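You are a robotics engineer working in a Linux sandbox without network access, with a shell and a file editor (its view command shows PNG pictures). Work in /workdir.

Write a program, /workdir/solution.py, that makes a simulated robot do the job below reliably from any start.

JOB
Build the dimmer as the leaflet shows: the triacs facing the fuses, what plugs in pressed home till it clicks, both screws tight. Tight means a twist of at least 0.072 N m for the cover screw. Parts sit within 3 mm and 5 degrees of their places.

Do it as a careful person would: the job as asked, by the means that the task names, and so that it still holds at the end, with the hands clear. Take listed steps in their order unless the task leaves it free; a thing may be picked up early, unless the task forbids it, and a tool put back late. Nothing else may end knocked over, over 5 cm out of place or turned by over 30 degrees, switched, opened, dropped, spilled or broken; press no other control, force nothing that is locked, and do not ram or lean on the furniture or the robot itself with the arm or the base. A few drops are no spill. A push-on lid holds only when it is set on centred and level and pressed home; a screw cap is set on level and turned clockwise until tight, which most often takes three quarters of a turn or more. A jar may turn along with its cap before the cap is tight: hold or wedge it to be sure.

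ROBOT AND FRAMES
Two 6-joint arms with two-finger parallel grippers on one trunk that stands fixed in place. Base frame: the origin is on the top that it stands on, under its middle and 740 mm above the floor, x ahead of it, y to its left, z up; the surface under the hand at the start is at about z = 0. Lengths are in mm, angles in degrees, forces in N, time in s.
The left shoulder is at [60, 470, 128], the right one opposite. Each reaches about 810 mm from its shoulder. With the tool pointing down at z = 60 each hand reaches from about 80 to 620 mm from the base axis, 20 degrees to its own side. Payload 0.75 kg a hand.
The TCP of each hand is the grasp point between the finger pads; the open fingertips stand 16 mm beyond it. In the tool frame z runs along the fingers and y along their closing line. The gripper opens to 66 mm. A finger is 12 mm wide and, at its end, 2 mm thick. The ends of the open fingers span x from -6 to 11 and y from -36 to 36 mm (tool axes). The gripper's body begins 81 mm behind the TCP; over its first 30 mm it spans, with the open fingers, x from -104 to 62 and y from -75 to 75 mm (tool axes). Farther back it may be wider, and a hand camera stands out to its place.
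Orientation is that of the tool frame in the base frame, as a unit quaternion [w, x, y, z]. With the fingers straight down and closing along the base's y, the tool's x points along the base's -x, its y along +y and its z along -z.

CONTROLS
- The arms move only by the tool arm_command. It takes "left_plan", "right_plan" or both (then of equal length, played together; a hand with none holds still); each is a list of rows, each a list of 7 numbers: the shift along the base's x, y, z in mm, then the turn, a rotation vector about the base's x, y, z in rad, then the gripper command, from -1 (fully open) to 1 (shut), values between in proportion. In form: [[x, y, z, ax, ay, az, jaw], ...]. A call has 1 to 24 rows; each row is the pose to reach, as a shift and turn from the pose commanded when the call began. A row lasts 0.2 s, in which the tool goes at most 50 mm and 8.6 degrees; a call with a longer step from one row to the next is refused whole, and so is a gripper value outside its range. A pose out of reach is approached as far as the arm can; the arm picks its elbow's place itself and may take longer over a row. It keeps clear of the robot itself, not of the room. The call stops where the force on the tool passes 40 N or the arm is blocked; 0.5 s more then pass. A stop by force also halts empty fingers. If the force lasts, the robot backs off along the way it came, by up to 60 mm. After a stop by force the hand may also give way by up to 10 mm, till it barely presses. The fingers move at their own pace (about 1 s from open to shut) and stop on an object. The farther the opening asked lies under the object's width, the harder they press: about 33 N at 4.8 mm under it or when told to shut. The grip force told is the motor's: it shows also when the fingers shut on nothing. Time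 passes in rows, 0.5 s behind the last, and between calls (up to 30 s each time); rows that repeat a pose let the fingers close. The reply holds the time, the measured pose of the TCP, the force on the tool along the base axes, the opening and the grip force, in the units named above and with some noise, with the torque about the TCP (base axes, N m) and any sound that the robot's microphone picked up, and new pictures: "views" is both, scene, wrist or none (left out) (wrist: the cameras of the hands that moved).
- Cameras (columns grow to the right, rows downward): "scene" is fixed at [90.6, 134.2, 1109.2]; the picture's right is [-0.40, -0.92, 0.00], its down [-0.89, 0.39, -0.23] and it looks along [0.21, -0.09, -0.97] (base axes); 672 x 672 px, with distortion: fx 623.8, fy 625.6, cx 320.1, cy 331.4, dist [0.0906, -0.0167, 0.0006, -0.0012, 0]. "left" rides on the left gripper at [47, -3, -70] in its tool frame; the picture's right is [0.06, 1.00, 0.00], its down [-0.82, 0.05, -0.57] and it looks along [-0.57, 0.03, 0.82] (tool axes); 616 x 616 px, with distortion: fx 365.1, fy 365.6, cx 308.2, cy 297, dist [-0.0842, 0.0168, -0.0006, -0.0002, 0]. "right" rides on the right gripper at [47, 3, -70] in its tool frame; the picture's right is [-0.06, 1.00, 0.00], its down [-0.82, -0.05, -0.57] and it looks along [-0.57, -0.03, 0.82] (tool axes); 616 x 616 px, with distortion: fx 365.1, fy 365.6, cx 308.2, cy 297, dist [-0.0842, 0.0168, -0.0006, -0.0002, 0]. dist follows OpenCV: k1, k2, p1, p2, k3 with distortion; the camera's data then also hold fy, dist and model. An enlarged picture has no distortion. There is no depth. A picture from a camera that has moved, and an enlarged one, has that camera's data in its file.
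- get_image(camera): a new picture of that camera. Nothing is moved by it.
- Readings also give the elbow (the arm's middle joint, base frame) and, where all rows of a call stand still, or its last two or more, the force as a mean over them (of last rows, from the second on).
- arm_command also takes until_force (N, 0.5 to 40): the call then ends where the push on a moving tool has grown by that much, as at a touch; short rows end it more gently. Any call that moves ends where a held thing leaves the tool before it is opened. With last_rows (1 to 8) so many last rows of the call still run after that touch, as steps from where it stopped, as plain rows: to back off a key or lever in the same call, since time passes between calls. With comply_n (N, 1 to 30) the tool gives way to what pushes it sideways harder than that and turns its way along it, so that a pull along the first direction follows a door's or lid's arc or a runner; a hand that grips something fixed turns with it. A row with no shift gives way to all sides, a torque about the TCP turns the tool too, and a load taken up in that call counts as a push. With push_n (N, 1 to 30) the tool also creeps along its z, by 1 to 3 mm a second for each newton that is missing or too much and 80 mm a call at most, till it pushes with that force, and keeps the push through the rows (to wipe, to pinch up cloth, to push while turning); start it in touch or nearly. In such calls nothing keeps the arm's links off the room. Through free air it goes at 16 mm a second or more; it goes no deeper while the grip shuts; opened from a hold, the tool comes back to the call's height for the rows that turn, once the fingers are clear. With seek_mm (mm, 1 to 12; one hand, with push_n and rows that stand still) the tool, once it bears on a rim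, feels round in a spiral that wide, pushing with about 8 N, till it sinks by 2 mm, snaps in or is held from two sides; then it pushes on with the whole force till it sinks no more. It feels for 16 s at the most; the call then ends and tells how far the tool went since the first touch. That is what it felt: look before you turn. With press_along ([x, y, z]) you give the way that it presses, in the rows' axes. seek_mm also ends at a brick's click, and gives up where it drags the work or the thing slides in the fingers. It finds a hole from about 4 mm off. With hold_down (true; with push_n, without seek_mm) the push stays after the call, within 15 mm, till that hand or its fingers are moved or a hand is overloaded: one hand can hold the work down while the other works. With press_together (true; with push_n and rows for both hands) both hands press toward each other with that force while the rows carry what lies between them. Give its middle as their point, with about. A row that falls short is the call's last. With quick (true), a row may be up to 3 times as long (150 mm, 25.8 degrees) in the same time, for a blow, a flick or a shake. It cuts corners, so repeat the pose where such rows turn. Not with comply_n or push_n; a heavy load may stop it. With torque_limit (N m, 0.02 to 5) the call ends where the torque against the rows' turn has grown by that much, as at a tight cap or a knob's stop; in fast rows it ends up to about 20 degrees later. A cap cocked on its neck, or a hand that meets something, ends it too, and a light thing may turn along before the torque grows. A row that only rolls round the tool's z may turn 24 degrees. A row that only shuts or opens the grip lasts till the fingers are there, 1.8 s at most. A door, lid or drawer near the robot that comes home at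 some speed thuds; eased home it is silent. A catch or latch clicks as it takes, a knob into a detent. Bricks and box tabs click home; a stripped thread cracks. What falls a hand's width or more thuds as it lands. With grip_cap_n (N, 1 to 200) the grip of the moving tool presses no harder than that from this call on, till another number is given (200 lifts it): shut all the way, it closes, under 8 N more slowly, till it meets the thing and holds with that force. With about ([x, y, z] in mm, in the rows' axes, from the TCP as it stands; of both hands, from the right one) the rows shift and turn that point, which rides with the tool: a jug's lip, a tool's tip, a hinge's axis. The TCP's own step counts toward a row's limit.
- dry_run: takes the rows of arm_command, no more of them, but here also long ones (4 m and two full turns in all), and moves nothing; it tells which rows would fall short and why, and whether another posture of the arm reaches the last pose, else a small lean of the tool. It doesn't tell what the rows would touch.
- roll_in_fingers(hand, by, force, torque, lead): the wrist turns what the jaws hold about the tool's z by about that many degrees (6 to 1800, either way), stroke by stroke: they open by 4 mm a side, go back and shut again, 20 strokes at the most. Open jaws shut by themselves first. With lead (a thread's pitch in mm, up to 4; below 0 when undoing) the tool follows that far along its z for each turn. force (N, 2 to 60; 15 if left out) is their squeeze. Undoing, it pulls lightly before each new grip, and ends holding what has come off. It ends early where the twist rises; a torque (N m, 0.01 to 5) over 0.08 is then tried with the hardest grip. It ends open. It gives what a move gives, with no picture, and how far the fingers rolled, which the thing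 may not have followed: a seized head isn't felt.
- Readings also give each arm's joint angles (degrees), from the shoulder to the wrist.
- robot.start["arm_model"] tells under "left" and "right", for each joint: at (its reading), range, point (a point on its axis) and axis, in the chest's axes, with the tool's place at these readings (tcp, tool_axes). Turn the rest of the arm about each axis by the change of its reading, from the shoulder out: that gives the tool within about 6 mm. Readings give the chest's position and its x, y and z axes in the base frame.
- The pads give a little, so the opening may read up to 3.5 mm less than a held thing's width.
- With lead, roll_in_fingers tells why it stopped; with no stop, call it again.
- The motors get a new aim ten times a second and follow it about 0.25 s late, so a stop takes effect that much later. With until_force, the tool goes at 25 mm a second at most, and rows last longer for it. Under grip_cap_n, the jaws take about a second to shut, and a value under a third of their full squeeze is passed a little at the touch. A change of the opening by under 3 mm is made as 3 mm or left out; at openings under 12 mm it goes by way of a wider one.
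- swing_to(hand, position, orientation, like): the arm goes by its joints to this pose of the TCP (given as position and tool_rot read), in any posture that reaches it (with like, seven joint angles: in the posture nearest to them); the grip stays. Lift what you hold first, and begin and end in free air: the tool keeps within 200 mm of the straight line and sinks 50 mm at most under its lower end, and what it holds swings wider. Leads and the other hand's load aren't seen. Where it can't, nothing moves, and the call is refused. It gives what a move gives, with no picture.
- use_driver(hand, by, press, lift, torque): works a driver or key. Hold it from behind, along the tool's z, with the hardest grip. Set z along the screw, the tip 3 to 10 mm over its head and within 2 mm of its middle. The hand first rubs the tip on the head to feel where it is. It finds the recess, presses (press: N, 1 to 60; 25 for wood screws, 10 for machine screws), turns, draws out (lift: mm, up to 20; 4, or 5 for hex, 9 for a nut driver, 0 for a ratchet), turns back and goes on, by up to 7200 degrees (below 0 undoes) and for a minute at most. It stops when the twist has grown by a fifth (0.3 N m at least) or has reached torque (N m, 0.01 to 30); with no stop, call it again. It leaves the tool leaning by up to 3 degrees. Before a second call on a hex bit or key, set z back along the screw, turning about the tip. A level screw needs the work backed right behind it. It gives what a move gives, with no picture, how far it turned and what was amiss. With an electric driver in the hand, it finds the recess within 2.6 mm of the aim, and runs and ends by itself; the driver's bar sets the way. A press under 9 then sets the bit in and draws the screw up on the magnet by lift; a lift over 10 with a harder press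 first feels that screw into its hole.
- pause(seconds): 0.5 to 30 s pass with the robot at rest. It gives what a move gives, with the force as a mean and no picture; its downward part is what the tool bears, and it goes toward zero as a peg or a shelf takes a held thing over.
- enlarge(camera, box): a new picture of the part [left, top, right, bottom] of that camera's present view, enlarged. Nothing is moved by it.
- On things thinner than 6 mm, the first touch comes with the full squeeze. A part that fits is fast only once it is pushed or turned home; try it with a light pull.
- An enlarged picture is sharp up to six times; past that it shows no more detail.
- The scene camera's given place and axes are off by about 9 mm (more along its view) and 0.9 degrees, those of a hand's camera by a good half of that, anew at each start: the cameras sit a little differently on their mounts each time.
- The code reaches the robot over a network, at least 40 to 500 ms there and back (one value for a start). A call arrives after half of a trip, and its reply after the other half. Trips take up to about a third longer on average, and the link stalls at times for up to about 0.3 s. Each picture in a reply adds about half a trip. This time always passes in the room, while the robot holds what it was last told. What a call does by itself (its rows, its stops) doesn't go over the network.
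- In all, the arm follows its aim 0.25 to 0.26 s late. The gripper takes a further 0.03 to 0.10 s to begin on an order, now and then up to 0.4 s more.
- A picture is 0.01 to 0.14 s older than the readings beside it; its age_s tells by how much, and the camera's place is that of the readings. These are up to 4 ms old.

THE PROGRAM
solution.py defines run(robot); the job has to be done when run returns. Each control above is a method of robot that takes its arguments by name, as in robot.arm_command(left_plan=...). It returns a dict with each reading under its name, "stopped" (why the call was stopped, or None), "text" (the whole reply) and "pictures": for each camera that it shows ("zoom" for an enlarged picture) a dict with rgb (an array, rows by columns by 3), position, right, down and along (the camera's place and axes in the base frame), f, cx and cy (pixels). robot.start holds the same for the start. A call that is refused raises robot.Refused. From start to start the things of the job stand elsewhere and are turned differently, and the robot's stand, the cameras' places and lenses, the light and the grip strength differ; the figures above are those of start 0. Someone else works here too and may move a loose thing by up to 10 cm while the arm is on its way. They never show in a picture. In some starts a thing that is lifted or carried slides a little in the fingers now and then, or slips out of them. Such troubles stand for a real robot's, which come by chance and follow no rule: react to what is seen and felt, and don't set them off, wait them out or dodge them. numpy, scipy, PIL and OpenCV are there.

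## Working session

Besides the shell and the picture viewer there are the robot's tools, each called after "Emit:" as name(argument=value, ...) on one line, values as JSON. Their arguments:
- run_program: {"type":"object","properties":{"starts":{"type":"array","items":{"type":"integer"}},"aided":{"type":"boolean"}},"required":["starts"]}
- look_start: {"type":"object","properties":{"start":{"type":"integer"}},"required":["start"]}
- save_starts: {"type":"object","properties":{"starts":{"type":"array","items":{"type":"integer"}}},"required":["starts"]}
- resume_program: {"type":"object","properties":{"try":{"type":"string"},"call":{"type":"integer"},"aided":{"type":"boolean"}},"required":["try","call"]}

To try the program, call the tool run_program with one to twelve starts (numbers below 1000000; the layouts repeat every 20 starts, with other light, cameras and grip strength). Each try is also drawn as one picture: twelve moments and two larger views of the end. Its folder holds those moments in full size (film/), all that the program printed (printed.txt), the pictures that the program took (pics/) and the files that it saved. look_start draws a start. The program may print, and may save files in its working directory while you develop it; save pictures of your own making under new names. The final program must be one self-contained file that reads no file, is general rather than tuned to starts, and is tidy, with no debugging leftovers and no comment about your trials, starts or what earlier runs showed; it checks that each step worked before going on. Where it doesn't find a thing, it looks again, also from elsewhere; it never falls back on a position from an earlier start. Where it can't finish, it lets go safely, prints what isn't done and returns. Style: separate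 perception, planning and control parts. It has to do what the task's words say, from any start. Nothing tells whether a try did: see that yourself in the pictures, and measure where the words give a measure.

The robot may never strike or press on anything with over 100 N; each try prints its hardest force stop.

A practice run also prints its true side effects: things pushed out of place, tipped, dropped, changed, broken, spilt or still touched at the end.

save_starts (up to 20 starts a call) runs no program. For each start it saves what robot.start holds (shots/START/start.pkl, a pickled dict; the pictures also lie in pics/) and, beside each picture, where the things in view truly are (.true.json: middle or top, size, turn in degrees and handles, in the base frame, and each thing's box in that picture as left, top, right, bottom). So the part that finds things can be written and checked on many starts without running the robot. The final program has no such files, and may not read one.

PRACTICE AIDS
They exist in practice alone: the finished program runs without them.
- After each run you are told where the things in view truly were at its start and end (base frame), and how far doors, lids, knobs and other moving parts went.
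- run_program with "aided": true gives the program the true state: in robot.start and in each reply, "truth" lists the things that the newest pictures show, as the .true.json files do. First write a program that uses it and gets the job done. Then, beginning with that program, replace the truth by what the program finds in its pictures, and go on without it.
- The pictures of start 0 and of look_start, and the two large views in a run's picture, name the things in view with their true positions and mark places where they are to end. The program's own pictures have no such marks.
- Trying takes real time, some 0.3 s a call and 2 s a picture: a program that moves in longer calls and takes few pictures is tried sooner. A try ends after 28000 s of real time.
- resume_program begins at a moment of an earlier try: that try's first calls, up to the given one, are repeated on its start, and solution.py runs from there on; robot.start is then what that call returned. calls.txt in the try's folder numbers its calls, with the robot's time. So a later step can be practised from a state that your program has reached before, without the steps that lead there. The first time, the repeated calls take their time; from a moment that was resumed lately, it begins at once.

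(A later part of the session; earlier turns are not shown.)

```bash
cd /workdir && cat src/a_* src/b_* src/c_* src/d_*
```

```text
import collections
import copy
import functools
import itertools
import math

import cv2
import numpy as np
from scipy.optimize import least_squares
from scipy.spatial import ConvexHull
from scipy.spatial.transform import Rotation


# ======================================================================================
# Geometry: poses are 4x4 matrices, lengths mm, angles degrees unless named otherwise
# ======================================================================================

UP = np.array([0.0, 0.0, 1.0])


def shift(x=0.0, y=0.0, z=0.0):
    pose = np.eye(4)
    pose[:3, 3] = x, y, z
    return pose


def _turn(i, j, degrees):
    pose = np.eye(4)
    c, s = math.cos(math.radians(degrees)), math.sin(math.radians(degrees))
    pose[i, i], pose[i, j], pose[j, i], pose[j, j] = c, -s, s, c
    return pose


def rot_x(degrees):
    return _turn(1, 2, degrees)


def rot_y(degrees):
    return _turn(2, 0, degrees)


def rot_z(degrees):
    return _turn(0, 1, degrees)


def frame(rotation, position):
    pose = np.eye(4)
    pose[:3, :3], pose[:3, 3] = rotation, position
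    return pose


def inverse(pose):
    return frame(pose[:3, :3].T, -pose[:3, :3].T @ pose[:3, 3])


def apply(pose, points):
    return np.asarray(points, float) @ pose[:3, :3].T + pose[:3, 3]


def from_twist(twist):
    """Pose from a shift (mm) and a rotation vector (rad)."""
    return frame(cv2.Rodrigues(np.array(twist[3:], float))[0], twist[:3])


def to_twist(pose):
    return np.r_[pose[:3, 3], Rotation.from_matrix(pose[:3, :3]).as_rotvec()]


def moved(pose, offset):
    """The pose shifted along the axes of its parent frame."""
    return shift(*offset) @ pose


def turned(pose, rotation, pivot):
    """The pose turned about a point, both given in its parent frame."""
    return shift(*pivot) @ rotation @ shift(*-np.asarray(pivot, float)) @ pose


def blend(a, b, share):
    turn = Rotation.from_matrix(b[:3, :3] @ a[:3, :3].T).as_rotvec()
    return frame(cv2.Rodrigues(turn * share)[0] @ a[:3, :3], a[:3, 3] + share * (b[:3, 3] - a[:3, 3]))


def gap(a, b):
    """Distance and angle between two poses."""
    twist = to_twist(inverse(a) @ b)
    return norm(twist[:3]), math.degrees(norm(twist[3:]))


def norm(vector):
    return float(np.linalg.norm(vector))


def unit(vector):
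    return np.asarray(vector, float) / (norm(vector) + 1e-12)


def angle_between(a, b):
    return math.degrees(math.acos(np.clip(unit(a) @ unit(b), -1.0, 1.0)))


def heading(vector):
    return math.degrees(math.atan2(vector[1], vector[0]))


def wrap(degrees):
    return (degrees + 180.0) % 360.0 - 180.0


def aligning(a, b):
    """The smallest rotation that takes direction a to direction b."""
    axis = unit(np.cross(unit(a), unit(b)))
    return from_twist(np.r_[0, 0, 0, axis * math.radians(angle_between(a, b))])


def levelled(pose, like):
    """A pose with its height and tilt taken from another."""
    turn = heading((pose[:3, :3] @ like[:3, :3].T)[:, 0])
    return frame(rot_z(turn)[:3, :3] @ like[:3, :3], (*pose[:2, 3], like[2, 3]))


def spread(mm, degrees):
    """Standard deviations of a pose as a twist; each argument is one number or three."""
    return np.r_[np.ones(3) * mm, np.radians(np.ones(3) * degrees)]


# ======================================================================================
# Shapes: every thing is a union of coloured convex solids
# ======================================================================================

class Solid:
    """A convex solid with its face planes and edges.

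    `fit` says whether its edges are exact enough to measure a pose by, `solid` whether it is an obstacle,
    `shiny` whether it mirrors its surroundings, so that its brightness can't be foreseen.
    """

    def __init__(self, points, colour=(0, 0, 0), fit=True, solid=True, shiny=False):
        self.points = np.asarray(points, float)
        self.colour, self.fit, self.solid, self.shiny = np.array(colour, float), fit, solid, shiny
        hull = ConvexHull(self.points)
        _, first = np.unique(np.round(hull.equations, 5) + 0.0, axis=0, return_index=True)
        self.planes = hull.equations[first]
        self.centre = (self.points.min(0) + self.points.max(0)) / 2
        self.radius = np.linalg.norm(self.points - self.centre, axis=1).max()
        edges = []
        for i, others in enumerate(hull.neighbors):
            for k, j in enumerate(others):
                a, b = hull.equations[i, :3], hull.equations[j, :3]
                if i < j and a @ b < 1 - 1e-7:
                    p, q = self.points[np.delete(hull.simplices[i], k)]
                    edges.append(np.r_[p, q, a, b, a @ b < 0.82])
        self.edges = np.array(edges)

    def skin(self, spacing):
        """Points about evenly spread over the surface, its corners and edges included."""
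        points = []
        for a, b, c in self.points[ConvexHull(self.points).simplices]:
            n = math.ceil(max(norm(b - a), norm(c - a), norm(c - b)) / spacing)
            i, j = np.triu_indices(n + 1)
            points.append(a + (b - a) * (i / n)[:, None] + (c - a) * ((n - j) / n)[:, None])
        points = np.vstack([self.points, *points])
        _, first = np.unique(np.floor(points / (0.8 * spacing)), axis=0, return_index=True)
        return points[np.union1d(first, np.arange(len(self.points)))]


class Shape(list):
    """The solids of one thing, with their bounding spheres and the edges that a pose may be measured by."""

    def __init__(self, solids):
        super().__init__(solids)
        self.centres, self.radii = np.array([solid.centre for solid in self]), np.array([solid.radius for solid in self])
        self.edges = np.vstack([solid.edges for solid in self if solid.fit])

    def within(self, apex, axis, angle):
        """The solids that may reach into a cone."""
        offsets = self.centres - apex
        distances = np.linalg.norm(offsets, axis=1)
        aside = np.arccos(np.clip(offsets @ axis / distances, -1, 1)) - np.arcsin(np.minimum(self.radii / distances, 1))
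        return itertools.compress(self, (aside < angle) | (self.radii > distances))


def slab(levels, colour, x=0.0, y=0.0, **options):
    """A solid of rectangular section; each level is (z, length along x, width along y)."""
    return Solid([(x + i * a / 2, y + j * b / 2, z) for z, a, b in levels for i in (-1, 1) for j in (-1, 1)],
                 colour, **options)


def box(length, width, bottom, top, colour, x=0.0, y=0.0, **options):
    return slab([(bottom, length, width), (top, length, width)], colour, x, y, **options)


def lathe(levels, colour, x=0.0, y=0.0, sides=24, **options):
    """A solid of revolution about z; each level is (z, radius)."""
    turns = np.arange(sides) * 2 * math.pi / sides
    return Solid([(x + r * math.cos(t), y + r * math.sin(t), z) for z, r in levels for t in turns],
                 colour, **options)


def rod(radius, bottom, top, colour, x=0.0, y=0.0, **options):
    return lathe([(bottom, radius), (top, radius)], colour, x, y, **options)


def stripe(a, b, width, z, colour):
    """A printed line from a to b on a level face."""
    a, b = np.array(a, float), np.array(b, float)
    side = unit([a[1] - b[1], b[0] - a[0]]) * width / 2
    return Solid([(*(p + s * side), z + h) for p in (a, b) for s in (-1, 1) for h in (-0.02, 0.02)],
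                 colour, solid=False)


def socket(length, width, bottom, height, colour, x, y):
    """Four walls with flared lips round an opening."""
    profile = [(0, 0), (1.9, 0), (1.9, height), (1.6, height), (0, height - 2)]
    walls = []
    for s in (-1, 1):
        walls.append([(x + e * (length / 2 + 1.9), y + s * (width / 2 + u), bottom + h)
                      for u, h in profile for e in (-1, 1)])
        walls.append([(x + s * (length / 2 + u), y + e * (width / 2 + 1.9), bottom + h)
                      for u, h in profile for e in (-1, 1)])
    return [Solid(wall, colour) for wall in walls]


def cast(origin, rays, scene):
    """Depth, colour, shine and owner (index into the scene, -1 for none) of what each unit ray meets first.

    The scene is a list of (shape, pose).
    """
    depth = np.full(len(rays), np.inf)
    colour = np.tile(np.array(TABLE, float), (len(rays), 1))
    shiny, owner = np.zeros(len(rays), bool), np.full(len(rays), -1)
    axis = unit(rays.sum(0))
    angle = math.acos(np.clip((rays @ axis).min(initial=1.0), -1, 1))
    for index, (solids, pose) in enumerate(scene):
        start, ways = apply(inverse(pose), origin), rays @ pose[:3, :3]
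        for solid in solids.within(start, axis @ pose[:3, :3], angle):
            to_centre = solid.centre - start
            along = ways @ to_centre
            near = np.flatnonzero(to_centre @ to_centre - along ** 2 < solid.radius ** 2)
            if not len(near):
                continue
            height = solid.planes[:, :3] @ start + solid.planes[:, 3]
            slope = ways[near] @ solid.planes[:, :3].T
            slope[np.abs(slope) < 1e-9] = 1e-9
            reach = -height / slope
            entries = np.where(slope < 0, reach, -np.inf)
            face = entries.argmax(1)
            enter = entries.max(1)
            hit = (enter < np.where(slope > 0, reach, np.inf).min(1)) & (enter > 0) & (enter < depth[near])
            rise = solid.planes[face[hit], :3] @ pose[2, :3]
            depth[near[hit]], shiny[near[hit]], owner[near[hit]] = enter[hit], solid.shiny, index
            colour[near[hit]] = solid.colour * (0.62 + 0.38 * np.clip(rise, -0.4, 1.0))[:, None]
    return depth, colour, shiny, owner

# ======================================================================================
# The dimmer: its parts, and where the leaflet puts them (x right, y back, z up as assembled)
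# ======================================================================================

TABLE, BLACK, GREY, STEEL = (122, 143, 157), (30, 30, 32), (128, 132, 137), (120, 118, 117)
WHITE, IVORY, BEIGE, CARD = (195, 195, 188), (185, 175, 150), (192, 190, 173), (165, 130, 90)
RED, ORANGE, COPPER, BRASS = (154, 53, 49), (195, 114, 48), (160, 82, 35), (200, 155, 55)
YELLOW, GREEN, PCB, TRACE, BLUE = (178, 150, 47), (60, 122, 75), (42, 80, 55), (60, 122, 78), (58, 91, 146)

PLATE_TOP = 8.0
BOARD_BOTTOM = PLATE_TOP + 7.0
BOARD_THICKNESS = 1.6
COVER_HEIGHT = 52.0
CHAMFER = 1.0
SIDES = (-1, 1)


class Kind:
    """A sort of thing.

    keys: colours that give it away in a picture, each with the middle and the breadth of its patch.
    ups: the directions of its own frame that can point up when it rests, the usual one first.
    turns: how many turns about its z leave it looking the same (0: any); flips: whether it has no top end.
    twins: turns that leave its outline alike, so that only a close look tells them apart.
    pinch: the point to take it by; spans: its width there along each own axis that the fingers may close along.
    """

    def __init__(self, name, solids, keys=(), ups=((0, 0, 1),), turns=1, flips=False, twins=(),
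                 pinch=(0, 0, 0), spans=None):
        self.name, self.solids, self.keys, self.turns, self.flips = name, Shape(solids), keys, turns, flips
        self.pinch, self.spans = np.array(pinch, float), spans
        self.corners = np.vstack([solid.points for solid in solids])
        self.corners = self.corners[ConvexHull(self.corners).vertices]
        self.radius = np.linalg.norm(self.corners, axis=1).max()
        self.rests = [self.resting(rot_x(180) if up[2] == -1 else aligning(up, UP)) for up in ups]
        count = turns or 48
        self.symmetries = [rot_z(360 * k / count) @ rot_x(flip) for k in range(count) for flip in (0, 180)[:1 + flips]]
        self.twins = [np.eye(4), *twins]
        self.skin = np.vstack([solid.skin(max(3.0, self.radius / 16)) for solid in solids if solid.solid])

    def span(self, hold):
        """Its width between the fingers, given its pose in the hand."""
        return self.spans[np.abs(hold[1, :len(self.spans)]).argmax()]

    def resting(self, pose, level=0.0):
        """The pose lowered or raised until the thing stands on the level."""
        return moved(pose, (level - apply(pose, self.corners)[:, 2].min()) * UP)


def base_shape():
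    top = PLATE_TOP
    solids = [box(196, 172, top - 3, top, GREY, 0, -14), box(195, 171, 0, top - 3, GREY, 0, -14, fit=False)]
    for s in SIDES:
        solids += [box(170, 3.3, top - 1, top + 5, GREY, 0, s * 67.2, fit=False),
                   box(3.3, 120, top - 1, top + 5, GREY, s * 93.2, 0, fit=False),
                   lathe([(top, 4.5), (top + 48.5, 4.5), (top + 50, 3.3)], BRASS, s * 80),
                   rod(6.8, top - 1, BOARD_BOTTOM, BRASS, s * 80),
                   *socket(30.6, 14.6, top, 6, GREEN, s * 47, -86.9)]
    return solids + [rod(4, top - 1, BOARD_BOTTOM, BRASS, x, y) for x in (-60, 0, 60) for y in (-55, 0, 55)]


def board_shape():
    top = BOARD_THICKNESS
    solids = [box(178, 126, 0, top, PCB), box(30, 26.5, 1, 27.2, BLUE, 0, 3), *socket(28.7, 20.6, top, 5, BLACK, 0, 46),
              *socket(26.7, 11.6, top, 4, BLACK, 0, -28), *socket(26.7, 11.6, top, 4, BLACK, 0, -50)]
    for s in SIDES:
        x = s * 47
        solids += [*socket(26.6, 18.6, top, 5.3, IVORY, x, 46),
                   lathe([(1, 4.5), (14.7, 4.5), (17.7, 3)], IVORY, x, 12),
                   box(13.6, 13.6, 1, 14.2, (45, 85, 65), x, -50), rod(4, 1, 21, STEEL, x, -50), rod(3, 1, 62, STEEL, x, -50),
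                   rod(6, top - 0.02, top + 0.02, TABLE, s * 80, solid=False)]
        for a, b in (((26, -12), (26, 4)), ((69, 20), (69, 33)), ((76, -58), (76, -30)),
                     ((18, 46), (30, 46)), ((18, -50), (36, -50))):
            solids.append(stripe((s * a[0], a[1]), (s * b[0], b[1]), 2.7, top, TRACE))
        for end in SIDES:
            solids += [box(5.5, 15, 1, 14, STEEL, x + end * 14.5, -22, fit=False),
                       box(1.2, 8, 1, 9.5, STEEL, x + end * 20.2, -22, fit=False)]
    return solids


def cover_shape():
    top = COVER_HEIGHT
    solids = [box(196, 144, 0, top, BEIGE), box(77.5, 12.8, 70, 79.7, BLACK)]
    for s in SIDES:
        solids += [box(8, 12.8, top - 1, 70, BLACK, s * 34.75), rod(3.3, top - 0.02, top + 0.02, BLACK, s * 80, solid=False),
                   rod(5.05, top - 0.02, top + 0.02, BLACK, s * 47, -50, solid=False)]
        solids += [stripe((s * 25.2, y), (s * 68.8, y), 2.05, top, BLACK) for y in 20.1 + 5.54 * np.arange(5)]
    return solids


def plug(length, width, height, colour, top=None):
    """A block about its middle, chamfered at the foot."""
    foot = -height / 2
    return slab([(foot, length - 2 * CHAMFER, width - 2 * CHAMFER), (foot + CHAMFER, length, width),
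                 (-foot if top is None else top, length, width)], colour)


def triac_shape():
    fins = [box(1.5, 12, -9, 17, BLACK, x, 3) for x in np.linspace(-12.25, 12.25, 7)]
    stubs = [box(1.5, 4, -9, 17, BLACK, s * x, -7) for s in SIDES for x in (8.2, 12.25)]
    return [plug(26, 18, 34, RED, -9), box(26, 2.4, -9, 17, BLACK, 0, -4), *fins, *stubs]


def terminal_shape():
    windows = [box(4.8, 0.2, 0.0, 4.8, BLACK, x, s * 7, solid=False) for x in (-9, 0, 9) for s in SIDES]
    screws = [rod(2.3, 10.4, 10.7, STEEL, x, solid=False, shiny=True) for x in (-9, 0, 9)]
    return [plug(30, 14, 21, GREEN), *windows, *screws]


def holder_shape():
    posts = [box(3, 6, 1, 9.3, CARD, s * 22 + e * 7.5, y) for s in SIDES for e in SIDES for y in (-11.8, 11.8)]
    return [box(74, 30, 0, 5.8, CARD), *posts]


def block_shape():
    return [box(70, 30, 0, 10, CARD), *(rod(2.6, 9.98, 10.02, BLACK, s * 20, solid=False) for s in SIDES)]


FACES = ((0, 1, 0), (0, -1, 0), (0, 0, 1), (1, 0, 0), (-1, 0, 0), (0, 0, -1))
HALF_TURNS = (rot_x(180), rot_y(180), rot_z(180))

BASE = Kind("base", base_shape(), [(GREY, (0, -14, PLATE_TOP), 175)])
BOARD = Kind("board", board_shape(), [(BLUE, (0, 3, 22), 32)], pinch=(0, 3, 15), spans=(30, 26.5))
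COVER = Kind("cover", cover_shape(), [(BLACK, (0, 0, 76), 38)], pinch=(0, 0, 72), spans=(None, 12))
HOLDER = Kind("fuse holder", holder_shape(), [(CARD, (0, 0, 5), 46)], turns=2, pinch=(0, 0, 3), spans=(None, 30))
BLOCK = Kind("screw block", block_shape(), [(CARD, (0, 0, 9), 48)], turns=2)
FUSE = Kind("fuse", [rod(4.8, -10, 10, WHITE), *(rod(5, *sorted((s * 10, s * 19)), STEEL, shiny=True) for s in SIDES)],
            [(WHITE, (0, 0, 0), 16)], [(1, 0, 0)], 0, True, spans=(9.6, 9.6))
CHOKE = Kind("choke", [lathe([(s * z, r) for z, r in ((3.6, 12.7), (5.1, 12.3), (6.15, 11.2), (6.5, 9.8)) for s in SIDES], COPPER),
                       rod(5.5, -6.52, 6.52, (55, 48, 45), fit=False, solid=False, shiny=True)],
             [(COPPER, (0, 0, 0), 23)], [(0, 0, 1), (1, 0, 0)], 0, True, spans=(25.4, 25.4))
CAPACITOR = Kind("capacitor", [plug(26, 11, 20, YELLOW)],
                 [(YELLOW, (0, 0, 0), 24)], [FACES[k] for k in (0, 2, 3, 5)], 2, twins=HALF_TURNS[:1],
                 pinch=(0, 0, 3), spans=(26, 11, 20))
RELAY = Kind("relay", [plug(28, 20, 28, ORANGE)],
             [(ORANGE, (0, 0, 0), 31)], [FACES[k] for k in (0, 2, 3, 5)], 2, twins=map(rot_y, (90, 180, 270)),
             pinch=(0, 0, 4), spans=(28, 20, 28))
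TRIAC = Kind("triac", triac_shape(), [(RED, (0, 0, -13), 20)], FACES, twins=HALF_TURNS[2:],
             pinch=(0, 0, 4), spans=(26, 18, 34))
TERMINAL = Kind("terminal block", terminal_shape(),
                [(GREEN, (0, 0, 0), 27)], [FACES[k] for k in (0, 2, 3, 5)], 2, twins=HALF_TURNS[:1],
                pinch=(0, 0, 3.5), spans=(30, 14, 21))
SCREW = Kind("screw", [lathe([(0, 4.5), (2.7, 4.5), (4, 3)], STEEL, shiny=True),
                       lathe([(-12, 1.6), (-11, 2.3), (0, 2.3)], STEEL, shiny=True)],
             [(STEEL, (0, 0, -2), 9.5)], [(0.978, 0, 0.208), (0, 0, -1)], 0, pinch=(0, 0, 1.4), spans=(9, 9))
KNOB = Kind("knob", [lathe([(-9, 12.2), (8, 12.2), (8.8, 11.2)], BLACK), rod(9.2, 8.7, 8.9, ORANGE, solid=False)],
            [(ORANGE, (0, 0, 9), 16), (BLACK, (0, 0, 0), 23)], [(0, 0, 1), (1, 0, 0), (0, 0, -1)], 0, spans=(24.6, 24.6))


def finger_shape(opening):
    """Both fingers in the tool's frame: the wedges and the heels behind them."""
    solids = []
    for s in SIDES:
        wedge = [(x, y, 16) for x in (-1.4, 8.6) for y in (0, 1.5)] + [(x, y, -36) for x in (-19.8, 19.3) for y in (5.1, 24.2)]
        heel = [(x, y, z) for z, xs in ((-33, (-19, 19)), (-42, (-27, 27)), (-65, (-22, 22))) for x in xs for y in (5, 25)]
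        for points, exact in ((wedge, True), (heel, False)):
            solids.append(Solid([(x, s * (opening / 2 + y), z) for x, y, z in points], (38, 38, 38), fit=exact))
    return Shape(solids)


def hand_shape():
    """The gripper behind its fingers: rail, motor and wrist, hand camera, and the bracket opposite it."""
    bracket = [(-25, -108), (-50, -103), (-88, -88), (-104, -96), (-104, -118), (-70, -135), (-25, -128)]
    return [box(48, 150, -92, -65, BLACK), box(56, 64, -225, -92, BLACK), box(42, 16, -88, -68, BLACK, 42),
            Solid([(x, y, z) for x, z in bracket for y in (-24, 24)])]



class Seat:
    """Where a kind of thing belongs on its carrier.

    entry: how far above that it first meets its guides; steepest: how far the hand may lean to fit it;
    clicks: whether it has to be pressed home.
    """

    def __init__(self, kind, carrier, pose, entry, steepest, clicks=False):
        self.kind, self.carrier, self.pose = kind, carrier, pose
        self.entry, self.steepest, self.clicks = entry, steepest, clicks
        self.thing = None


def leaflet():
    """The seats in the leaflet's order."""
    top = BOARD_THICKNESS
    return [Seat(BOARD, BASE, shift(z=BOARD_BOTTOM), 43, 36),
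            *(Seat(FUSE, BOARD, shift(s * 47, -22, top + 9) @ rot_y(90), 7, 24, True) for s in SIDES),
            *(Seat(CHOKE, BOARD, shift(s * 47, 12, top + 6.5), 16, 31) for s in SIDES),
            *(Seat(CAPACITOR, BOARD, shift(0, y, top + 10), 4, 16, True) for y in (-28, -50)),
            Seat(RELAY, BOARD, shift(0, 46, top + 14), 5, 16, True),
            *(Seat(TRIAC, BOARD, shift(s * 47, 46, top + 17), 5.3, 16, True) for s in SIDES),
            *(Seat(TERMINAL, BASE, shift(s * 47, -86.9, PLATE_TOP + 10.5), 6, 16, True) for s in SIDES),
            Seat(COVER, BASE, shift(z=PLATE_TOP), 19, 21),
            *(Seat(SCREW, COVER, shift(s * 80, 0, COVER_HEIGHT + 7), 5, 46) for s in SIDES),
            *(Seat(KNOB, COVER, shift(s * 47, -50, COVER_HEIGHT + 10), 14, 16, True) for s in SIDES)]


# ======================================================================================
# Kinematics of one arm (waist, shoulder, elbow, forearm roll, wrist pitch, wrist roll)
# ======================================================================================

UPPER_ARM, UPPER_ARM_BEND, FOREARM, HAND_LENGTH = 305.85, 11.227, 300.0, 199.7
SHOULDERS = {"left": np.array([60.0, 470.0, 128.0]), "right": np.array([60.0, -470.0, 128.0])}
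LOWEST = np.array([-170.0, -98.0, 46.0, -165.0, 14.0, -168.0])
HIGHEST = np.array([170.0, 67.0, 172.0, 165.0, 120.0, 168.0])
WRIST_TO_TOOL = shift(HAND_LENGTH) @ rot_y(90)


def links(side, joints):
    """Poses of the waist, the elbow, the wrist and the tool."""
    waist = shift(*SHOULDERS[side]) @ rot_z(joints[0])
    elbow = waist @ rot_y(joints[1] + UPPER_ARM_BEND) @ shift(z=UPPER_ARM) @ rot_y(joints[2] - 90 - UPPER_ARM_BEND)
    wrist = elbow @ shift(FOREARM) @ rot_x(joints[3]) @ rot_y(joints[4])
    return waist, elbow, wrist, wrist @ rot_x(joints[5]) @ WRIST_TO_TOOL


def forward(side, joints):
    return links(side, joints)[3]


def backward(side, pose):
    """The elbow-up joint angles that give a tool pose, or None if it is out of reach."""
    x, y, z = pose[:3, 3] - HAND_LENGTH * pose[:3, 2] - SHOULDERS[side]
    out, far = math.hypot(x, y), math.sqrt(x * x + y * y + z * z)
    cosine = (UPPER_ARM ** 2 + far ** 2 - FOREARM ** 2) / (2 * UPPER_ARM * far)
    if abs(cosine) > 1:
        return None
    lean = math.atan2(out, z) - math.acos(cosine)
    pitch = math.degrees(math.atan2(UPPER_ARM * math.cos(lean) - z, out - UPPER_ARM * math.sin(lean)))
    waist, shoulder = math.degrees(math.atan2(y, x)), math.degrees(lean) - UPPER_ARM_BEND
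    m = (rot_z(waist) @ rot_y(pitch))[:3, :3].T @ pose[:3, :3] @ WRIST_TO_TOOL[:3, :3].T
    wrist = math.atan2(m[1, 0], -m[2, 0]), math.acos(max(-1.0, min(1.0, m[0, 0]))), math.atan2(m[0, 1], m[0, 2])
    return np.r_[waist, shoulder, pitch + 90 - shoulder, np.degrees(wrist)]


def allowed(joints):
    return joints is not None and bool(((joints > LOWEST) & (joints < HIGHEST)).all())


def jacobian(side, joints):
    """Shift (mm) and turn (rad) of the tool, in base axes, for one degree of each joint."""
    pose, columns = forward(side, joints), []
    for nudge in np.eye(6) * 0.01:
        other = forward(side, joints + nudge)
        columns.append(np.r_[other[:3, 3] - pose[:3, 3], to_twist(other @ inverse(pose))[3:]] / 0.01)
    return np.array(columns).T
```

```bash
cd /workdir && cat src/e_* src/f_*
```

```text
# ======================================================================================
# Perception, part 1: pictures, and the pose of a known shape from its edges
# ======================================================================================

WARMTH = np.array([1.0, 0.0, -1.0], np.float32)


def tone(rgb):
    """Logarithmic colour, in which a step at an edge depends little on exposure and colour cast."""
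    return np.log(np.asarray(rgb, np.float32) + 18.0)


class View:
    """A picture with its lens, the best known pose of its camera (x right, y down, z ahead) and the fingers in it."""

    def __init__(self, picture):
        self.rgb, self.fingers = np.ascontiguousarray(picture["rgb"]), []
        self.focal = np.array([picture["f"], picture.get("fy", picture["f"])], float)
        self.centre = np.array([picture["cx"], picture["cy"]], float) - 0.5
        self.dist = np.array(picture.get("dist", np.zeros(5)), float)
        axes = np.array([picture["right"], picture["down"], picture["along"]], float).T
        self.pose = frame(Rotation.from_matrix(axes).as_matrix(), picture["position"])
        self.size = np.array(self.rgb.shape[1::-1])
        self._tones = {}

    def remade(self, rgb, focal, centre):
        """A view from the same camera with other pixels."""
        view = copy.copy(self)
        view.rgb, view.focal, view.centre, view._tones = rgb, focal, centre, {}
        view.size = np.array(rgb.shape[1::-1])
        return view

    def around(self, point, radius, detail=6.0):
        """The part of the view within a radius of a point, with at most `detail` pixels to the mm."""
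        middle, half = self.project(point), radius * self.scale(point) * 1.3 + 8
        low = np.clip(middle - half, 0, self.size - 8).astype(int)
        high = np.clip(middle + half, low + 8, self.size).astype(int)
        rgb = self.rgb[low[1]:high[1], low[0]:high[0]]
        size = np.maximum(((high - low) * min(1.0, detail / self.scale(point))).round().astype(int), 4)
        shrink = size / (high - low)
        return self.remade(cv2.resize(rgb, size, interpolation=cv2.INTER_AREA), self.focal * shrink,
                           (self.centre - low + 0.5) * shrink - 0.5)

    def smoothed(self, blur):
        if -blur not in self._tones:
            self._tones[-blur] = cv2.GaussianBlur(np.float32(self.rgb), (0, 0), blur)
        return self._tones[-blur]

    def tones(self, blur):
        if blur not in self._tones:
            self._tones[blur] = cv2.GaussianBlur(tone(self.rgb), (0, 0), blur)
        return self._tones[blur]

    def project(self, points):
        local = apply(inverse(self.pose), points)
        plane = np.clip(local[..., :2] / np.maximum(local[..., 2:], 1.0), -2.0, 2.0)
        x, y = plane[..., 0], plane[..., 1]
        k1, k2, p1, p2, k3 = self.dist
        r2 = np.minimum(x * x + y * y, 1.6)
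        gain = 1 + r2 * (k1 + r2 * (k2 + r2 * k3))
        bent = np.stack([x * gain + 2 * p1 * x * y + p2 * (r2 + 2 * x * x),
                         y * gain + p1 * (r2 + 2 * y * y) + 2 * p2 * x * y], -1)
        return bent * self.focal + self.centre

    def rays(self, pixels):
        plane = (np.asarray(pixels, float).reshape(-1, 1, 2) - self.centre) / self.focal
        if self.dist.any():
            plane = cv2.undistortPoints(plane, np.eye(3), self.dist)
        rays = np.c_[plane[:, 0], np.ones(len(plane))] @ self.pose[:3, :3].T
        return rays / np.linalg.norm(rays, axis=1, keepdims=True)

    def on_level(self, pixels, z):
        """Where the rays through the pixels meet the level plane at height z."""
        rays = self.rays(pixels)
        return self.pose[:3, 3] + rays * ((z - self.pose[2, 3]) / np.minimum(rays[:, 2:], -1e-3))

    def contains(self, pixels, margin=0.0):
        return ((pixels >= margin) & (pixels <= self.size - 1 - margin)).all(-1)

    def scale(self, point):
        """Pixels per mm at a point."""
        return self.focal[0] / max(apply(inverse(self.pose), point)[2], 10.0)


def sample(image, pixels):
    """Bilinear samples of an image at an array of pixel positions with two leading axes."""
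    pixels = pixels.astype(np.float32)
    return cv2.remap(image, pixels[..., 0], pixels[..., 1], cv2.INTER_LINEAR, borderMode=cv2.BORDER_REPLICATE)


class Outline:
    """Points on the visible edges of a shape, each with the colour step that is expected across it."""

    def __init__(self, view, solids, pose, others=(), spacing=4.0, limit=900, faintest=0.2):
        edges, eye = solids.edges, apply(inverse(pose), view.pose[:3, 3])
        sight = eye - (edges[:, :3] + edges[:, 3:6]) / 2
        front_a, front_b = (edges[:, 6:9] * sight).sum(1) > 0, (edges[:, 9:12] * sight).sum(1) > 0
        edges = edges[(front_a != front_b) | (front_a & (edges[:, 12] > 0))]
        ends = view.project(apply(pose, edges[:, :6].reshape(-1, 2, 3)))
        lengths = np.minimum(np.linalg.norm(ends[:, 1] - ends[:, 0], axis=1), 1500.0)
        totals = np.r_[0.0, np.cumsum(lengths)]
        marks = np.arange(spacing / 2, totals[-1], max(spacing, totals[-1] / (4 * limit)))
        which = np.searchsorted(totals, marks, side="right") - 1
        share = ((marks - totals[which]) / lengths[which])[:, None]
        self.edges, self.ways = which, edges[which, 3:6] - edges[which, :3]
        self.points = edges[which, :3] + share * self.ways
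        self.ways /= np.linalg.norm(self.ways, axis=1, keepdims=True)
        self.steps, self.shiny = np.zeros_like(self.points), np.zeros(len(self.points), bool)
        self._keep(view.contains(view.project(apply(pose, self.points)), 4))
        if len(self.points):
            self._expect(view, solids, pose, others, faintest)
        if len(self.points) > limit:
            self._keep(np.linspace(0, len(self.points) - 1, limit).astype(int))

    def _keep(self, which):
        self.points, self.edges, self.ways = self.points[which], self.edges[which], self.ways[which]
        self.steps, self.shiny = self.steps[which], self.shiny[which]

    def _expect(self, view, solids, pose, others, faintest):
        pixels, normals = self.seen(view, pose)
        rays = view.rays(np.vstack([pixels - 0.7 * normals, pixels + 0.7 * normals]))
        depth, colour, shiny, owner = cast(view.pose[:3, 3], rays, [(solids, pose), *others])
        depth, colour, owner = depth.reshape(2, -1), tone(colour).reshape(2, -1, 3), owner.reshape(2, -1)
        distance = np.linalg.norm(apply(pose, self.points) - view.pose[:3, 3], axis=1)
        slack = 0.6 + 3.0 * distance / view.focal[0]
        open_to, own = depth > distance - slack, (owner == 0) & (np.abs(depth - distance) < slack + 2.5)
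        visible = own.any(0) & open_to.any(0) & (open_to | own).all(0)
        self.steps, shiny = colour[1] - colour[0], shiny.reshape(2, -1)
        self.shiny, size = shiny.any(0), np.linalg.norm(self.steps, axis=1)
        self._keep(visible & ((shiny[0] != shiny[1]) | (size >= faintest)))

    def seen(self, view, pose):
        """Pixel positions of the points and the edges' normals in the picture."""
        pixels = view.project(apply(pose, self.points))
        along = view.project(apply(pose, self.points + 0.1 * self.ways)) - pixels
        along /= np.linalg.norm(along, axis=1, keepdims=True) + 1e-12
        return pixels, along[:, ::-1] * (-1, 1)

    def agreement(self, changes):
        """How far measured colour changes (points along the last axis but one) go the expected way."""
        size = np.linalg.norm(self.steps, axis=1) + 1e-9
        along, power = (changes * (self.steps / size[:, None])).sum(-1), (changes ** 2).sum(-1)
        across = np.sqrt(np.maximum(power - along ** 2, 0.0))
        warming = (changes @ WARMTH) * np.clip(8 * (self.steps @ WARMTH), -2.0, 2.0)
        return np.where(self.shiny, 0.4 * np.sqrt(power) + warming, (along - 0.5 * across) / np.clip(size, 0.4, 1.0))

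    def scores(self, view, poses, width):
        """Rates trial poses by the colour steps found within `width` pixels of the edges."""
        _, normals = self.seen(view, poses[len(poses) // 2])
        pixels = view.project(np.einsum("kij,nj->kni", poses[:, :3, :3], self.points) + poses[:, None, :3, 3])
        image = view.tones(max(0.7, round(0.6 * width, 1)))
        changes = sample(image, pixels + width * normals) - sample(image, pixels - width * normals)
        return np.clip(self.agreement(changes), 0.0, 0.6).mean(1) / 0.6

    def match(self, view, pose, reach):
        """For each point, the offset along its normal to the likeliest edge, and whether there is one."""
        pixels, normals = self.seen(view, pose)
        offsets = np.arange(-reach - 1.5, reach + 1.51, 0.5)
        image, tangents = view.smoothed(0.7), normals[:, ::-1] * (1, -1)
        line = pixels + offsets[:, None, None] * normals
        profile = sum(sample(image, line + t * tangents) for t in (-1.2, 0.0, 1.2)) / 3
        strength = self.agreement((profile[4:] - profile[:-4]) / (0.5 * (profile.min(0) + profile.max(0)) + 18.0))
        offsets, middle = offsets[3:-3], strength[1:-1]
        peaks = (middle >= strength[:-2]) & (middle > strength[2:]) & (middle > 0.09)
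        merit = np.where(peaks, np.minimum(middle, 0.7) * np.exp(-0.5 * (offsets[:, None] / (0.7 * reach)) ** 2), 0.0)
        best, column = merit.argmax(0), np.arange(len(pixels))
        before, at, after = strength[best, column], middle[best, column], strength[best + 2, column]
        fraction = np.clip(0.5 * (after - before) / np.maximum(2 * at - before - after, 1e-6), -0.5, 0.5)
        return pixels, normals, offsets[best] + 0.5 * fraction, merit.max(0) > 0


class Fit:
    """A measured pose: `quality` is the share of edge points found, `information` its inverse covariance."""

    def __init__(self, pose, quality=0.0, count=0, information=None):
        self.pose, self.quality, self.count, self.information = pose, quality, count, information


def fit_edges(view, solids, pose, sigma, others=(), reach=6.0, basis=None):
    """Refines a pose on the picture's edges; sigma is its spread along and about the axes of a basis (else the base's)."""
    prior, within = pose, inverse(shift(*pose[:3, 3]) if basis is None else basis) @ pose
    axes = np.kron(np.eye(2), within[:3, :3])
    axes[:3, 3:] = np.cross(within[:3, 3], within[:3, :3].T).T
    stiffness = axes.T @ np.diag(1 / np.asarray(sigma) ** 2) @ axes
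    nudges = [from_twist(row) for row in np.diag([0.01] * 3 + [1e-4] * 3)]
    result = Fit(pose)
    for stage in (reach, max(2.5, reach / 2), 2.0):
        outline = Outline(view, solids, pose, others)
        if len(outline.points) < 8:
            return Fit(pose)
        for _ in range(2):
            pixels, normals, offsets, found = outline.match(view, pose, stage)
            slopes = np.stack([((view.project(apply(pose @ nudge, outline.points)) - pixels) * normals).sum(1)
                               for nudge in nudges], 1) / ([0.01] * 3 + [1e-4] * 3)
            pull = stiffness @ to_twist(inverse(pose) @ prior)
            trust = min(1.0, 60.0 / max(found.sum(), 1)) / math.hypot(0.5, 0.2 * view.scale(pose[:3, 3])) ** 2
            step = np.zeros(6)
            for width in np.linspace(stage, max(0.6, stage / 4), 6):
                weights = trust * found / (1 + ((offsets - slopes @ step) / width) ** 2) ** 2
                information = slopes.T @ (slopes * weights[:, None])
                step = np.linalg.solve(information + stiffness, slopes.T @ (weights * offsets) + pull)
            pose = pose @ from_twist(step)
            good = found & (np.abs(offsets - slopes @ step) < 1.2)
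            result = Fit(pose, good.mean(), int(good.sum()), information)
    return result


def search_edges(view, solids, pose, trials, width, others=()):
    """The best of some trial poses near a pose, judged by the edges that show at that pose."""
    outline = Outline(view, solids, pose, others, limit=300)
    if len(outline.points) < 8:
        return pose, 0.0
    trials = np.array(trials)
    scores = np.concatenate([outline.scores(view, part, width)
                             for part in np.array_split(trials, 1 + len(trials) // 1500)])
    return trials[scores.argmax()], float(scores.max())


def slides(pose, axes, reach, step):
    """Trial poses on a square grid along two directions."""
    ticks = np.arange(-round(reach / step), round(reach / step) + 1) * step
    return [moved(pose, a * axes[0] + b * axes[1]) for a in ticks for b in ticks]

# ======================================================================================
# Perception, part 2: finding things on the table
# ======================================================================================

WORK_AREA = np.array([[-20.0, -380.0], [660.0, 640.0]])


def balanced(view):
    """The view with its colour cast and uneven light taken out, judged by the table top."""
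    shrink = min(1.0, 0.25 / view.scale(view.on_level(view.size / 2, 0.0)[0]))
    tones = tone(cv2.resize(view.rgb, None, fx=shrink, fy=shrink, interpolation=cv2.INTER_AREA))
    light, hue = tones.mean(2), np.dstack([tones @ WARMTH, tones @ (-0.5, 1.0, -0.5)])
    plausible = (light > 4.1) & (np.abs(hue - (-0.22, 0.02)) < (0.2, 0.07)).all(2)
    if plausible.mean() < 0.03:
        return view
    edges = [np.arange(-0.45, 0.0, 0.01), np.arange(-0.06, 0.1, 0.01)]
    votes = cv2.GaussianBlur(np.histogram2d(*hue[plausible].T, edges)[0], (0, 0), 2.0)
    usual = np.array([edge[k] for edge, k in zip(edges, np.unravel_index(votes.argmax(), votes.shape))])
    expected, table = usual, np.median(tones[plausible], axis=0)
    for _ in range(4):
        bare = (plausible & (np.abs(hue - expected) < (0.05, 0.03)).all(2) & (light > table.mean(-1) - 0.25))
        weight = cv2.GaussianBlur(bare.astype(np.float32), (0, 0), 12)[..., None] + 1e-3
        table = (cv2.GaussianBlur(tones * bare[..., None], (0, 0), 12) + 1e-3 * table) / weight
        expected = np.dstack([table @ WARMTH, table @ (-0.5, 1.0, -0.5)])
    gain = cv2.resize(np.float32(TABLE / (np.exp(table) - 18.0)), view.size)
    return view.remade(cv2.multiply(view.rgb, gain, dtype=cv2.CV_8U), view.focal, view.centre)


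def mismatch(rgb, colour, dimmest=0.45, brightest=1.35):
    """How unlike a colour the pixels are, allowing for light and shade."""
    colour, ones = np.asarray(colour, np.float32), np.ones(3, np.float32)
    gain = np.float32(np.clip((rgb @ ones) / (colour @ ones), dimmest, brightest))
    return np.sqrt((tone(rgb) - tone(colour * gain[..., None])) ** 2 @ ones)


def shows(rgb, colour, shiny=False):
    """Which pixels of a balanced picture show this colour rather than the table."""
    dark = np.sum(colour, axis=-1) < 110
    vivid = np.minimum(np.ptp(tone(colour), axis=-1) / 0.8, 1.0)
    dimmest = np.where(dark, 0.0, np.where(shiny, 0.25, 0.5 - 0.15 * vivid))
    unlike = mismatch(rgb, colour, dimmest, np.where(dark | shiny, 2.0, 1.5))
    return unlike < np.minimum(0.17 + 0.13 * vivid, mismatch(rgb, TABLE, 0.35) + 0.1 * dark)


def coverage(view, kind, pose, others):
    """How well a thing's colours fill its outline at a pose, with bare table around it (0 to 1)."""
    pixels = view.project(apply(pose, kind.corners))
    low, high = pixels.min(0), pixels.max(0)
    rim = min(norm(high - low) / 7, 8 * view.scale(pose[:3, 3]))
    grid = np.stack(np.meshgrid(*np.linspace(low - rim, high + rim, 36).T), -1)
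    _, colour, shiny, owner = cast(view.pose[:3, 3], view.rays(grid), [(kind.solids, pose), *others])
    seen, framed = sample(view.rgb, grid).reshape(-1, 3), view.contains(grid).ravel()
    own, bare = (owner == 0) & framed, (owner < 0) & framed
    spilt = (mismatch(seen[bare], TABLE, 0.3) > 0.13).sum()
    return shows(seen[own], colour[own], shiny[own]).sum() / max(own.sum() + 0.6 * spilt, 120)


def exposure(view, kind, pose, others):
    """The share of a thing that is within the picture and not hidden."""
    eye, points = view.pose[:3, 3], apply(pose, kind.skin[::len(kind.skin) // 40 + 1])
    framed = view.contains(view.project(points), 3) & (apply(inverse(view.pose), points)[:, 2] > 0)
    if not framed.any():
        return 0.0
    distance = np.linalg.norm(points[framed] - eye, axis=1)
    return (cast(eye, (points[framed] - eye) / distance[:, None], others)[0] > distance - 3).sum() / len(points)


def colour_spots(view, colour, breadth):
    """Rays to the middles of the patches of a colour that have about a breadth, and how well each matches it."""
    small = view.around(view.on_level(view.size / 2, 0.0)[0], 1e4, 24.0 / breadth)
    mask = np.uint8(shows(small.rgb, colour, colour == STEEL))
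    for shape, pose in view.fingers:
        for solid in shape:
            cv2.fillConvexPoly(mask, cv2.convexHull(np.int32(small.project(apply(pose, solid.points)))), 0)
    mask = cv2.morphologyEx(mask, cv2.MORPH_OPEN, np.ones((3, 3), np.uint8))
    mask = cv2.morphologyEx(mask, cv2.MORPH_CLOSE, cv2.getStructuringElement(cv2.MORPH_ELLIPSE, (9, 9)))
    _, _, stats, middles = cv2.connectedComponentsWithStats(mask)
    scales = np.array([small.scale(point) for point in small.on_level(middles, 0.0)])
    match = 1 - np.abs(np.log2(np.sqrt(stats[:, cv2.CC_STAT_AREA]) / (scales * breadth)))
    match[0] = 0.0
    return small.rays(middles)[match > 0], match[match > 0]


RESTING = spread((6, 6, 0.1), (0.15, 0.15, 10))


def swung(poses, angles):
    return [frame(rot_z(angle)[:3, :3] @ pose[:3, :3], pose[:3, 3]) for pose in poses for angle in angles]


def track(view, kind, guess, others, reach, swing=6.0, sigma=RESTING, drop=0.0):
    """Measures a resting thing that is within `reach` mm of a guess (and `drop` mm in height)."""
    view = view.around(guess[:3, 3], kind.radius + reach)
    pose, step, scale = guess, reach / 4, view.scale(guess[:3, 3])
    if kind.turns == 0 and abs(guess[2, 2]) > 0.9:
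        swing, sigma = 0.0, np.r_[sigma[:5], 1e-3]
    while True:
        trials = swung(slides(pose, np.eye(3), 4 * step, step), np.unique(np.linspace(-swing, swing, 5)))
        trials = [moved(trial, height * UP) for trial in trials for height in np.unique(np.linspace(-drop, drop, 3))]
        pose, _ = search_edges(view, kind.solids, pose, trials, max(1.5, 0.8 * step * scale), others)
        if step * scale < 3.0:
            return fit_edges(view, kind.solids, pose, sigma, others, 4.0)
        step, swing, drop = step / 3, swing / 2, drop / 2


def track_held(view, kind, guess, others, basis):
    """Measures a thing between the fingers, whose pads lie at a basis; it takes clear signs to believe that it slid."""
    view = view.around(guess[:3, 3], kind.radius + 12)
    best = fit_edges(view, kind.solids, guess, spread((0.6, 0.3, 0.6), (1.0, 1.5, 1.0)), others, 6, basis)
    for step in (1.0, 3.0) if best.quality < 0.7 else ():
        trials = [basis @ shift(x, 0, z) @ rot_y(angle * min(3.0, 60 / kind.radius)) @ inverse(basis) @ guess
                  for x, z, angle in itertools.product(np.arange(-4, 5) * step, repeat=3)]
        pose, _ = search_edges(view, kind.solids, guess, trials, max(1.5, 0.7 * step * view.scale(guess[:3, 3])), others)
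        fit = fit_edges(view, kind.solids, pose, spread((1.5, 0.4, 1.5), (1.5, 5, 1.5)), others, 4 + 2 * step, basis)
        if fit.quality > best.quality + 0.14 and fit.count > best.count:
            best = fit
    if kind.turns == 0:
        best.pose = frame(aligning(guess[:3, 2], best.pose[:3, 2])[:3, :3] @ guess[:3, :3], best.pose[:3, 3])
    return best


def recognise(view, kind, rest, key_point, spot, others):
    """The likeliest pose of a thing that lies in a given way with its key colour at a spot, and its score."""
    step = max(1.5, kind.radius / 16)
    view = view.around(spot, 2 * kind.radius, 3.0 / step)
    upright = abs(rest[2, 2]) > 0.9
    period = 360 // kind.turns if upright and kind.turns else 1 if upright else 180 if kind.flips else 360
    rated = []
    for yaw in range(0, period, 30):
        poses = [moved(pose, (spot - apply(pose, key_point)) * (1, 1, 0))
                 for pose in swung([rest], (yaw - 10, yaw, yaw + 10))]
        trials = [trial for pose in poses for trial in slides(pose, np.eye(3), 3 * step, step)]
        pose, score = search_edges(view, kind.solids, poses[1], trials, 2.2, others)
        rated.append((score * coverage(view, kind, pose, others), pose))
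    best = (0.0, rest)
    for score, pose in sorted(rated, key=lambda pair: -pair[0])[:3]:
        if score > 0.1:
            fit = track(view, kind, pose, others, 2 * step)
            best = max(best, (math.sqrt(fit.quality) * coverage(view, kind, fit.pose, others), fit.pose),
                       key=lambda pair: pair[0])
    return best


def creases(view, kind, pose, others):
    """The length (mm) of the edges within a thing's outline that a close view shows, less that of those it lacks."""
    scale = view.scale(pose[:3, 3])
    outline = Outline(view, kind.solids, pose, others, 0.4 * scale, 4000, 0.0)
    if not len(outline.points):
        return 0.0
    pixels, normals = outline.seen(view, pose)
    beside = view.rays([pixels - 0.65 * scale * normals, pixels + 0.65 * scale * normals])
    inner = (cast(view.pose[:3, 3], beside, [(kind.solids, pose), *others])[3].reshape(2, -1) == 0).all(0)
    profiles = sample(view.tones(0.7), pixels + np.linspace(-0.6, 0.6, 13)[:, None, None] * scale * normals)
    total = 0.0
    for edge in np.unique(outline.edges[inner]):
        along = inner & (outline.edges == edge)
        if along.sum() > 7:
            steps = np.linalg.norm(np.median(profiles[3:, along] - profiles[:-3, along], axis=1), axis=1)
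            strength = steps[1:-1][(steps[1:-1] >= steps[:-2]) & (steps[1:-1] >= steps[2:])].max(initial=0.0)
            total += 0.4 * along.sum() * np.clip(strength / 0.035 - 1.0, -1.0, 1.0)
    return total


def rate_twins(view, kind, pose, others):
    """Measures a resting thing in a close view as each of its look-alike poses; gives their scores and poses."""
    view = view.around(pose[:3, 3], kind.radius + 3, 9.0)
    fits = [fit_edges(view, kind.solids, pose @ twin, spread((3, 3, 2), (0.5, 0.5, 5)), others, 9.0) for twin in kind.twins]
    return np.array([creases(view, kind, fit.pose, others) + 40 * fit.quality for fit in fits]), fits


def strange_spots(view, others, colour, height, breadth):
    """Where a colour shows that the known things don't account for: clearness, point, and the level under it."""
    eye, (rays, clearness) = view.pose[:3, 3], colour_spots(view, colour, breadth)
    depth, behind, shiny, owner = cast(eye, rays, others)
    strange = ~((owner >= 0) & (shows(behind, colour) | shiny)) & (rays[:, 2] < -0.5)
    for ray, distance, clear in zip(rays[strange], depth[strange], clearness[strange]):
        ground = eye[2] + distance * ray[2]
        for level in (0.0,) if ground <= 0 else (0.0, ground) if ground < 70 else ():
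            spot = eye + ray * (level + height - eye[2]) / ray[2]
            if ((spot[:2] > WORK_AREA[0]) & (spot[:2] < WORK_AREA[1])).all():
                yield clear * -ray[2], spot, level


def suspects(sights, colour, height, breadth):
    """Spots at which several views agree on a strange colour, the clearest first, each with its best view.

    Each sight is a balanced view with the things known to be in it.
    """
    spots = [(*spot, sight) for sight in sights for spot in strange_spots(*sight, colour, height, breadth)]
    groups = []
    for clear, spot, level, sight in sorted(spots, key=lambda entry: -entry[0]):
        near = [group for group in groups if norm(group[1] - spot) < 0.4 * breadth + 2 and abs(group[2] - level) < 2]
        if near:
            near[0][0].setdefault(id(sight), clear)
        else:
            groups.append(({id(sight): clear}, spot, level, sight))
    return [group[1:] for group in sorted(groups, key=lambda group: -sum(sorted(group[0].values())[-3:]))]


def evidence(sights, kind, pose):
    """How well the views that should show a thing at a pose do show it (0 to 1)."""
    scores, weights = [], []
    for view, others in sights:
        share = exposure(view, kind, pose, others)
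        if share > 0.3:
            scores.append(coverage(view, kind, pose, others))
            weights.append(share ** 2 * view.scale(pose[:3, 3]))
    return np.dot(scores, weights) / (sum(weights) + 0.05)


def detect(sights, kind, usual=True):
    """Scores and poses of what may be further things of a kind, the likeliest spots first."""
    count = 1 if usual else None
    for colour, key_point, breadth in kind.keys[:count]:
        for spot, level, (view, others) in suspects(sights, colour, apply(kind.rests[0], key_point)[2], breadth)[:8]:
            score, pose = max((recognise(view, kind, moved(rest, level * UP), key_point, spot, others)
                               for rest in kind.rests[:count]), key=lambda pair: pair[0])
            if score > 0.2:
                yield (score + 2 * evidence(sights, kind, pose)) / 3, pose
```

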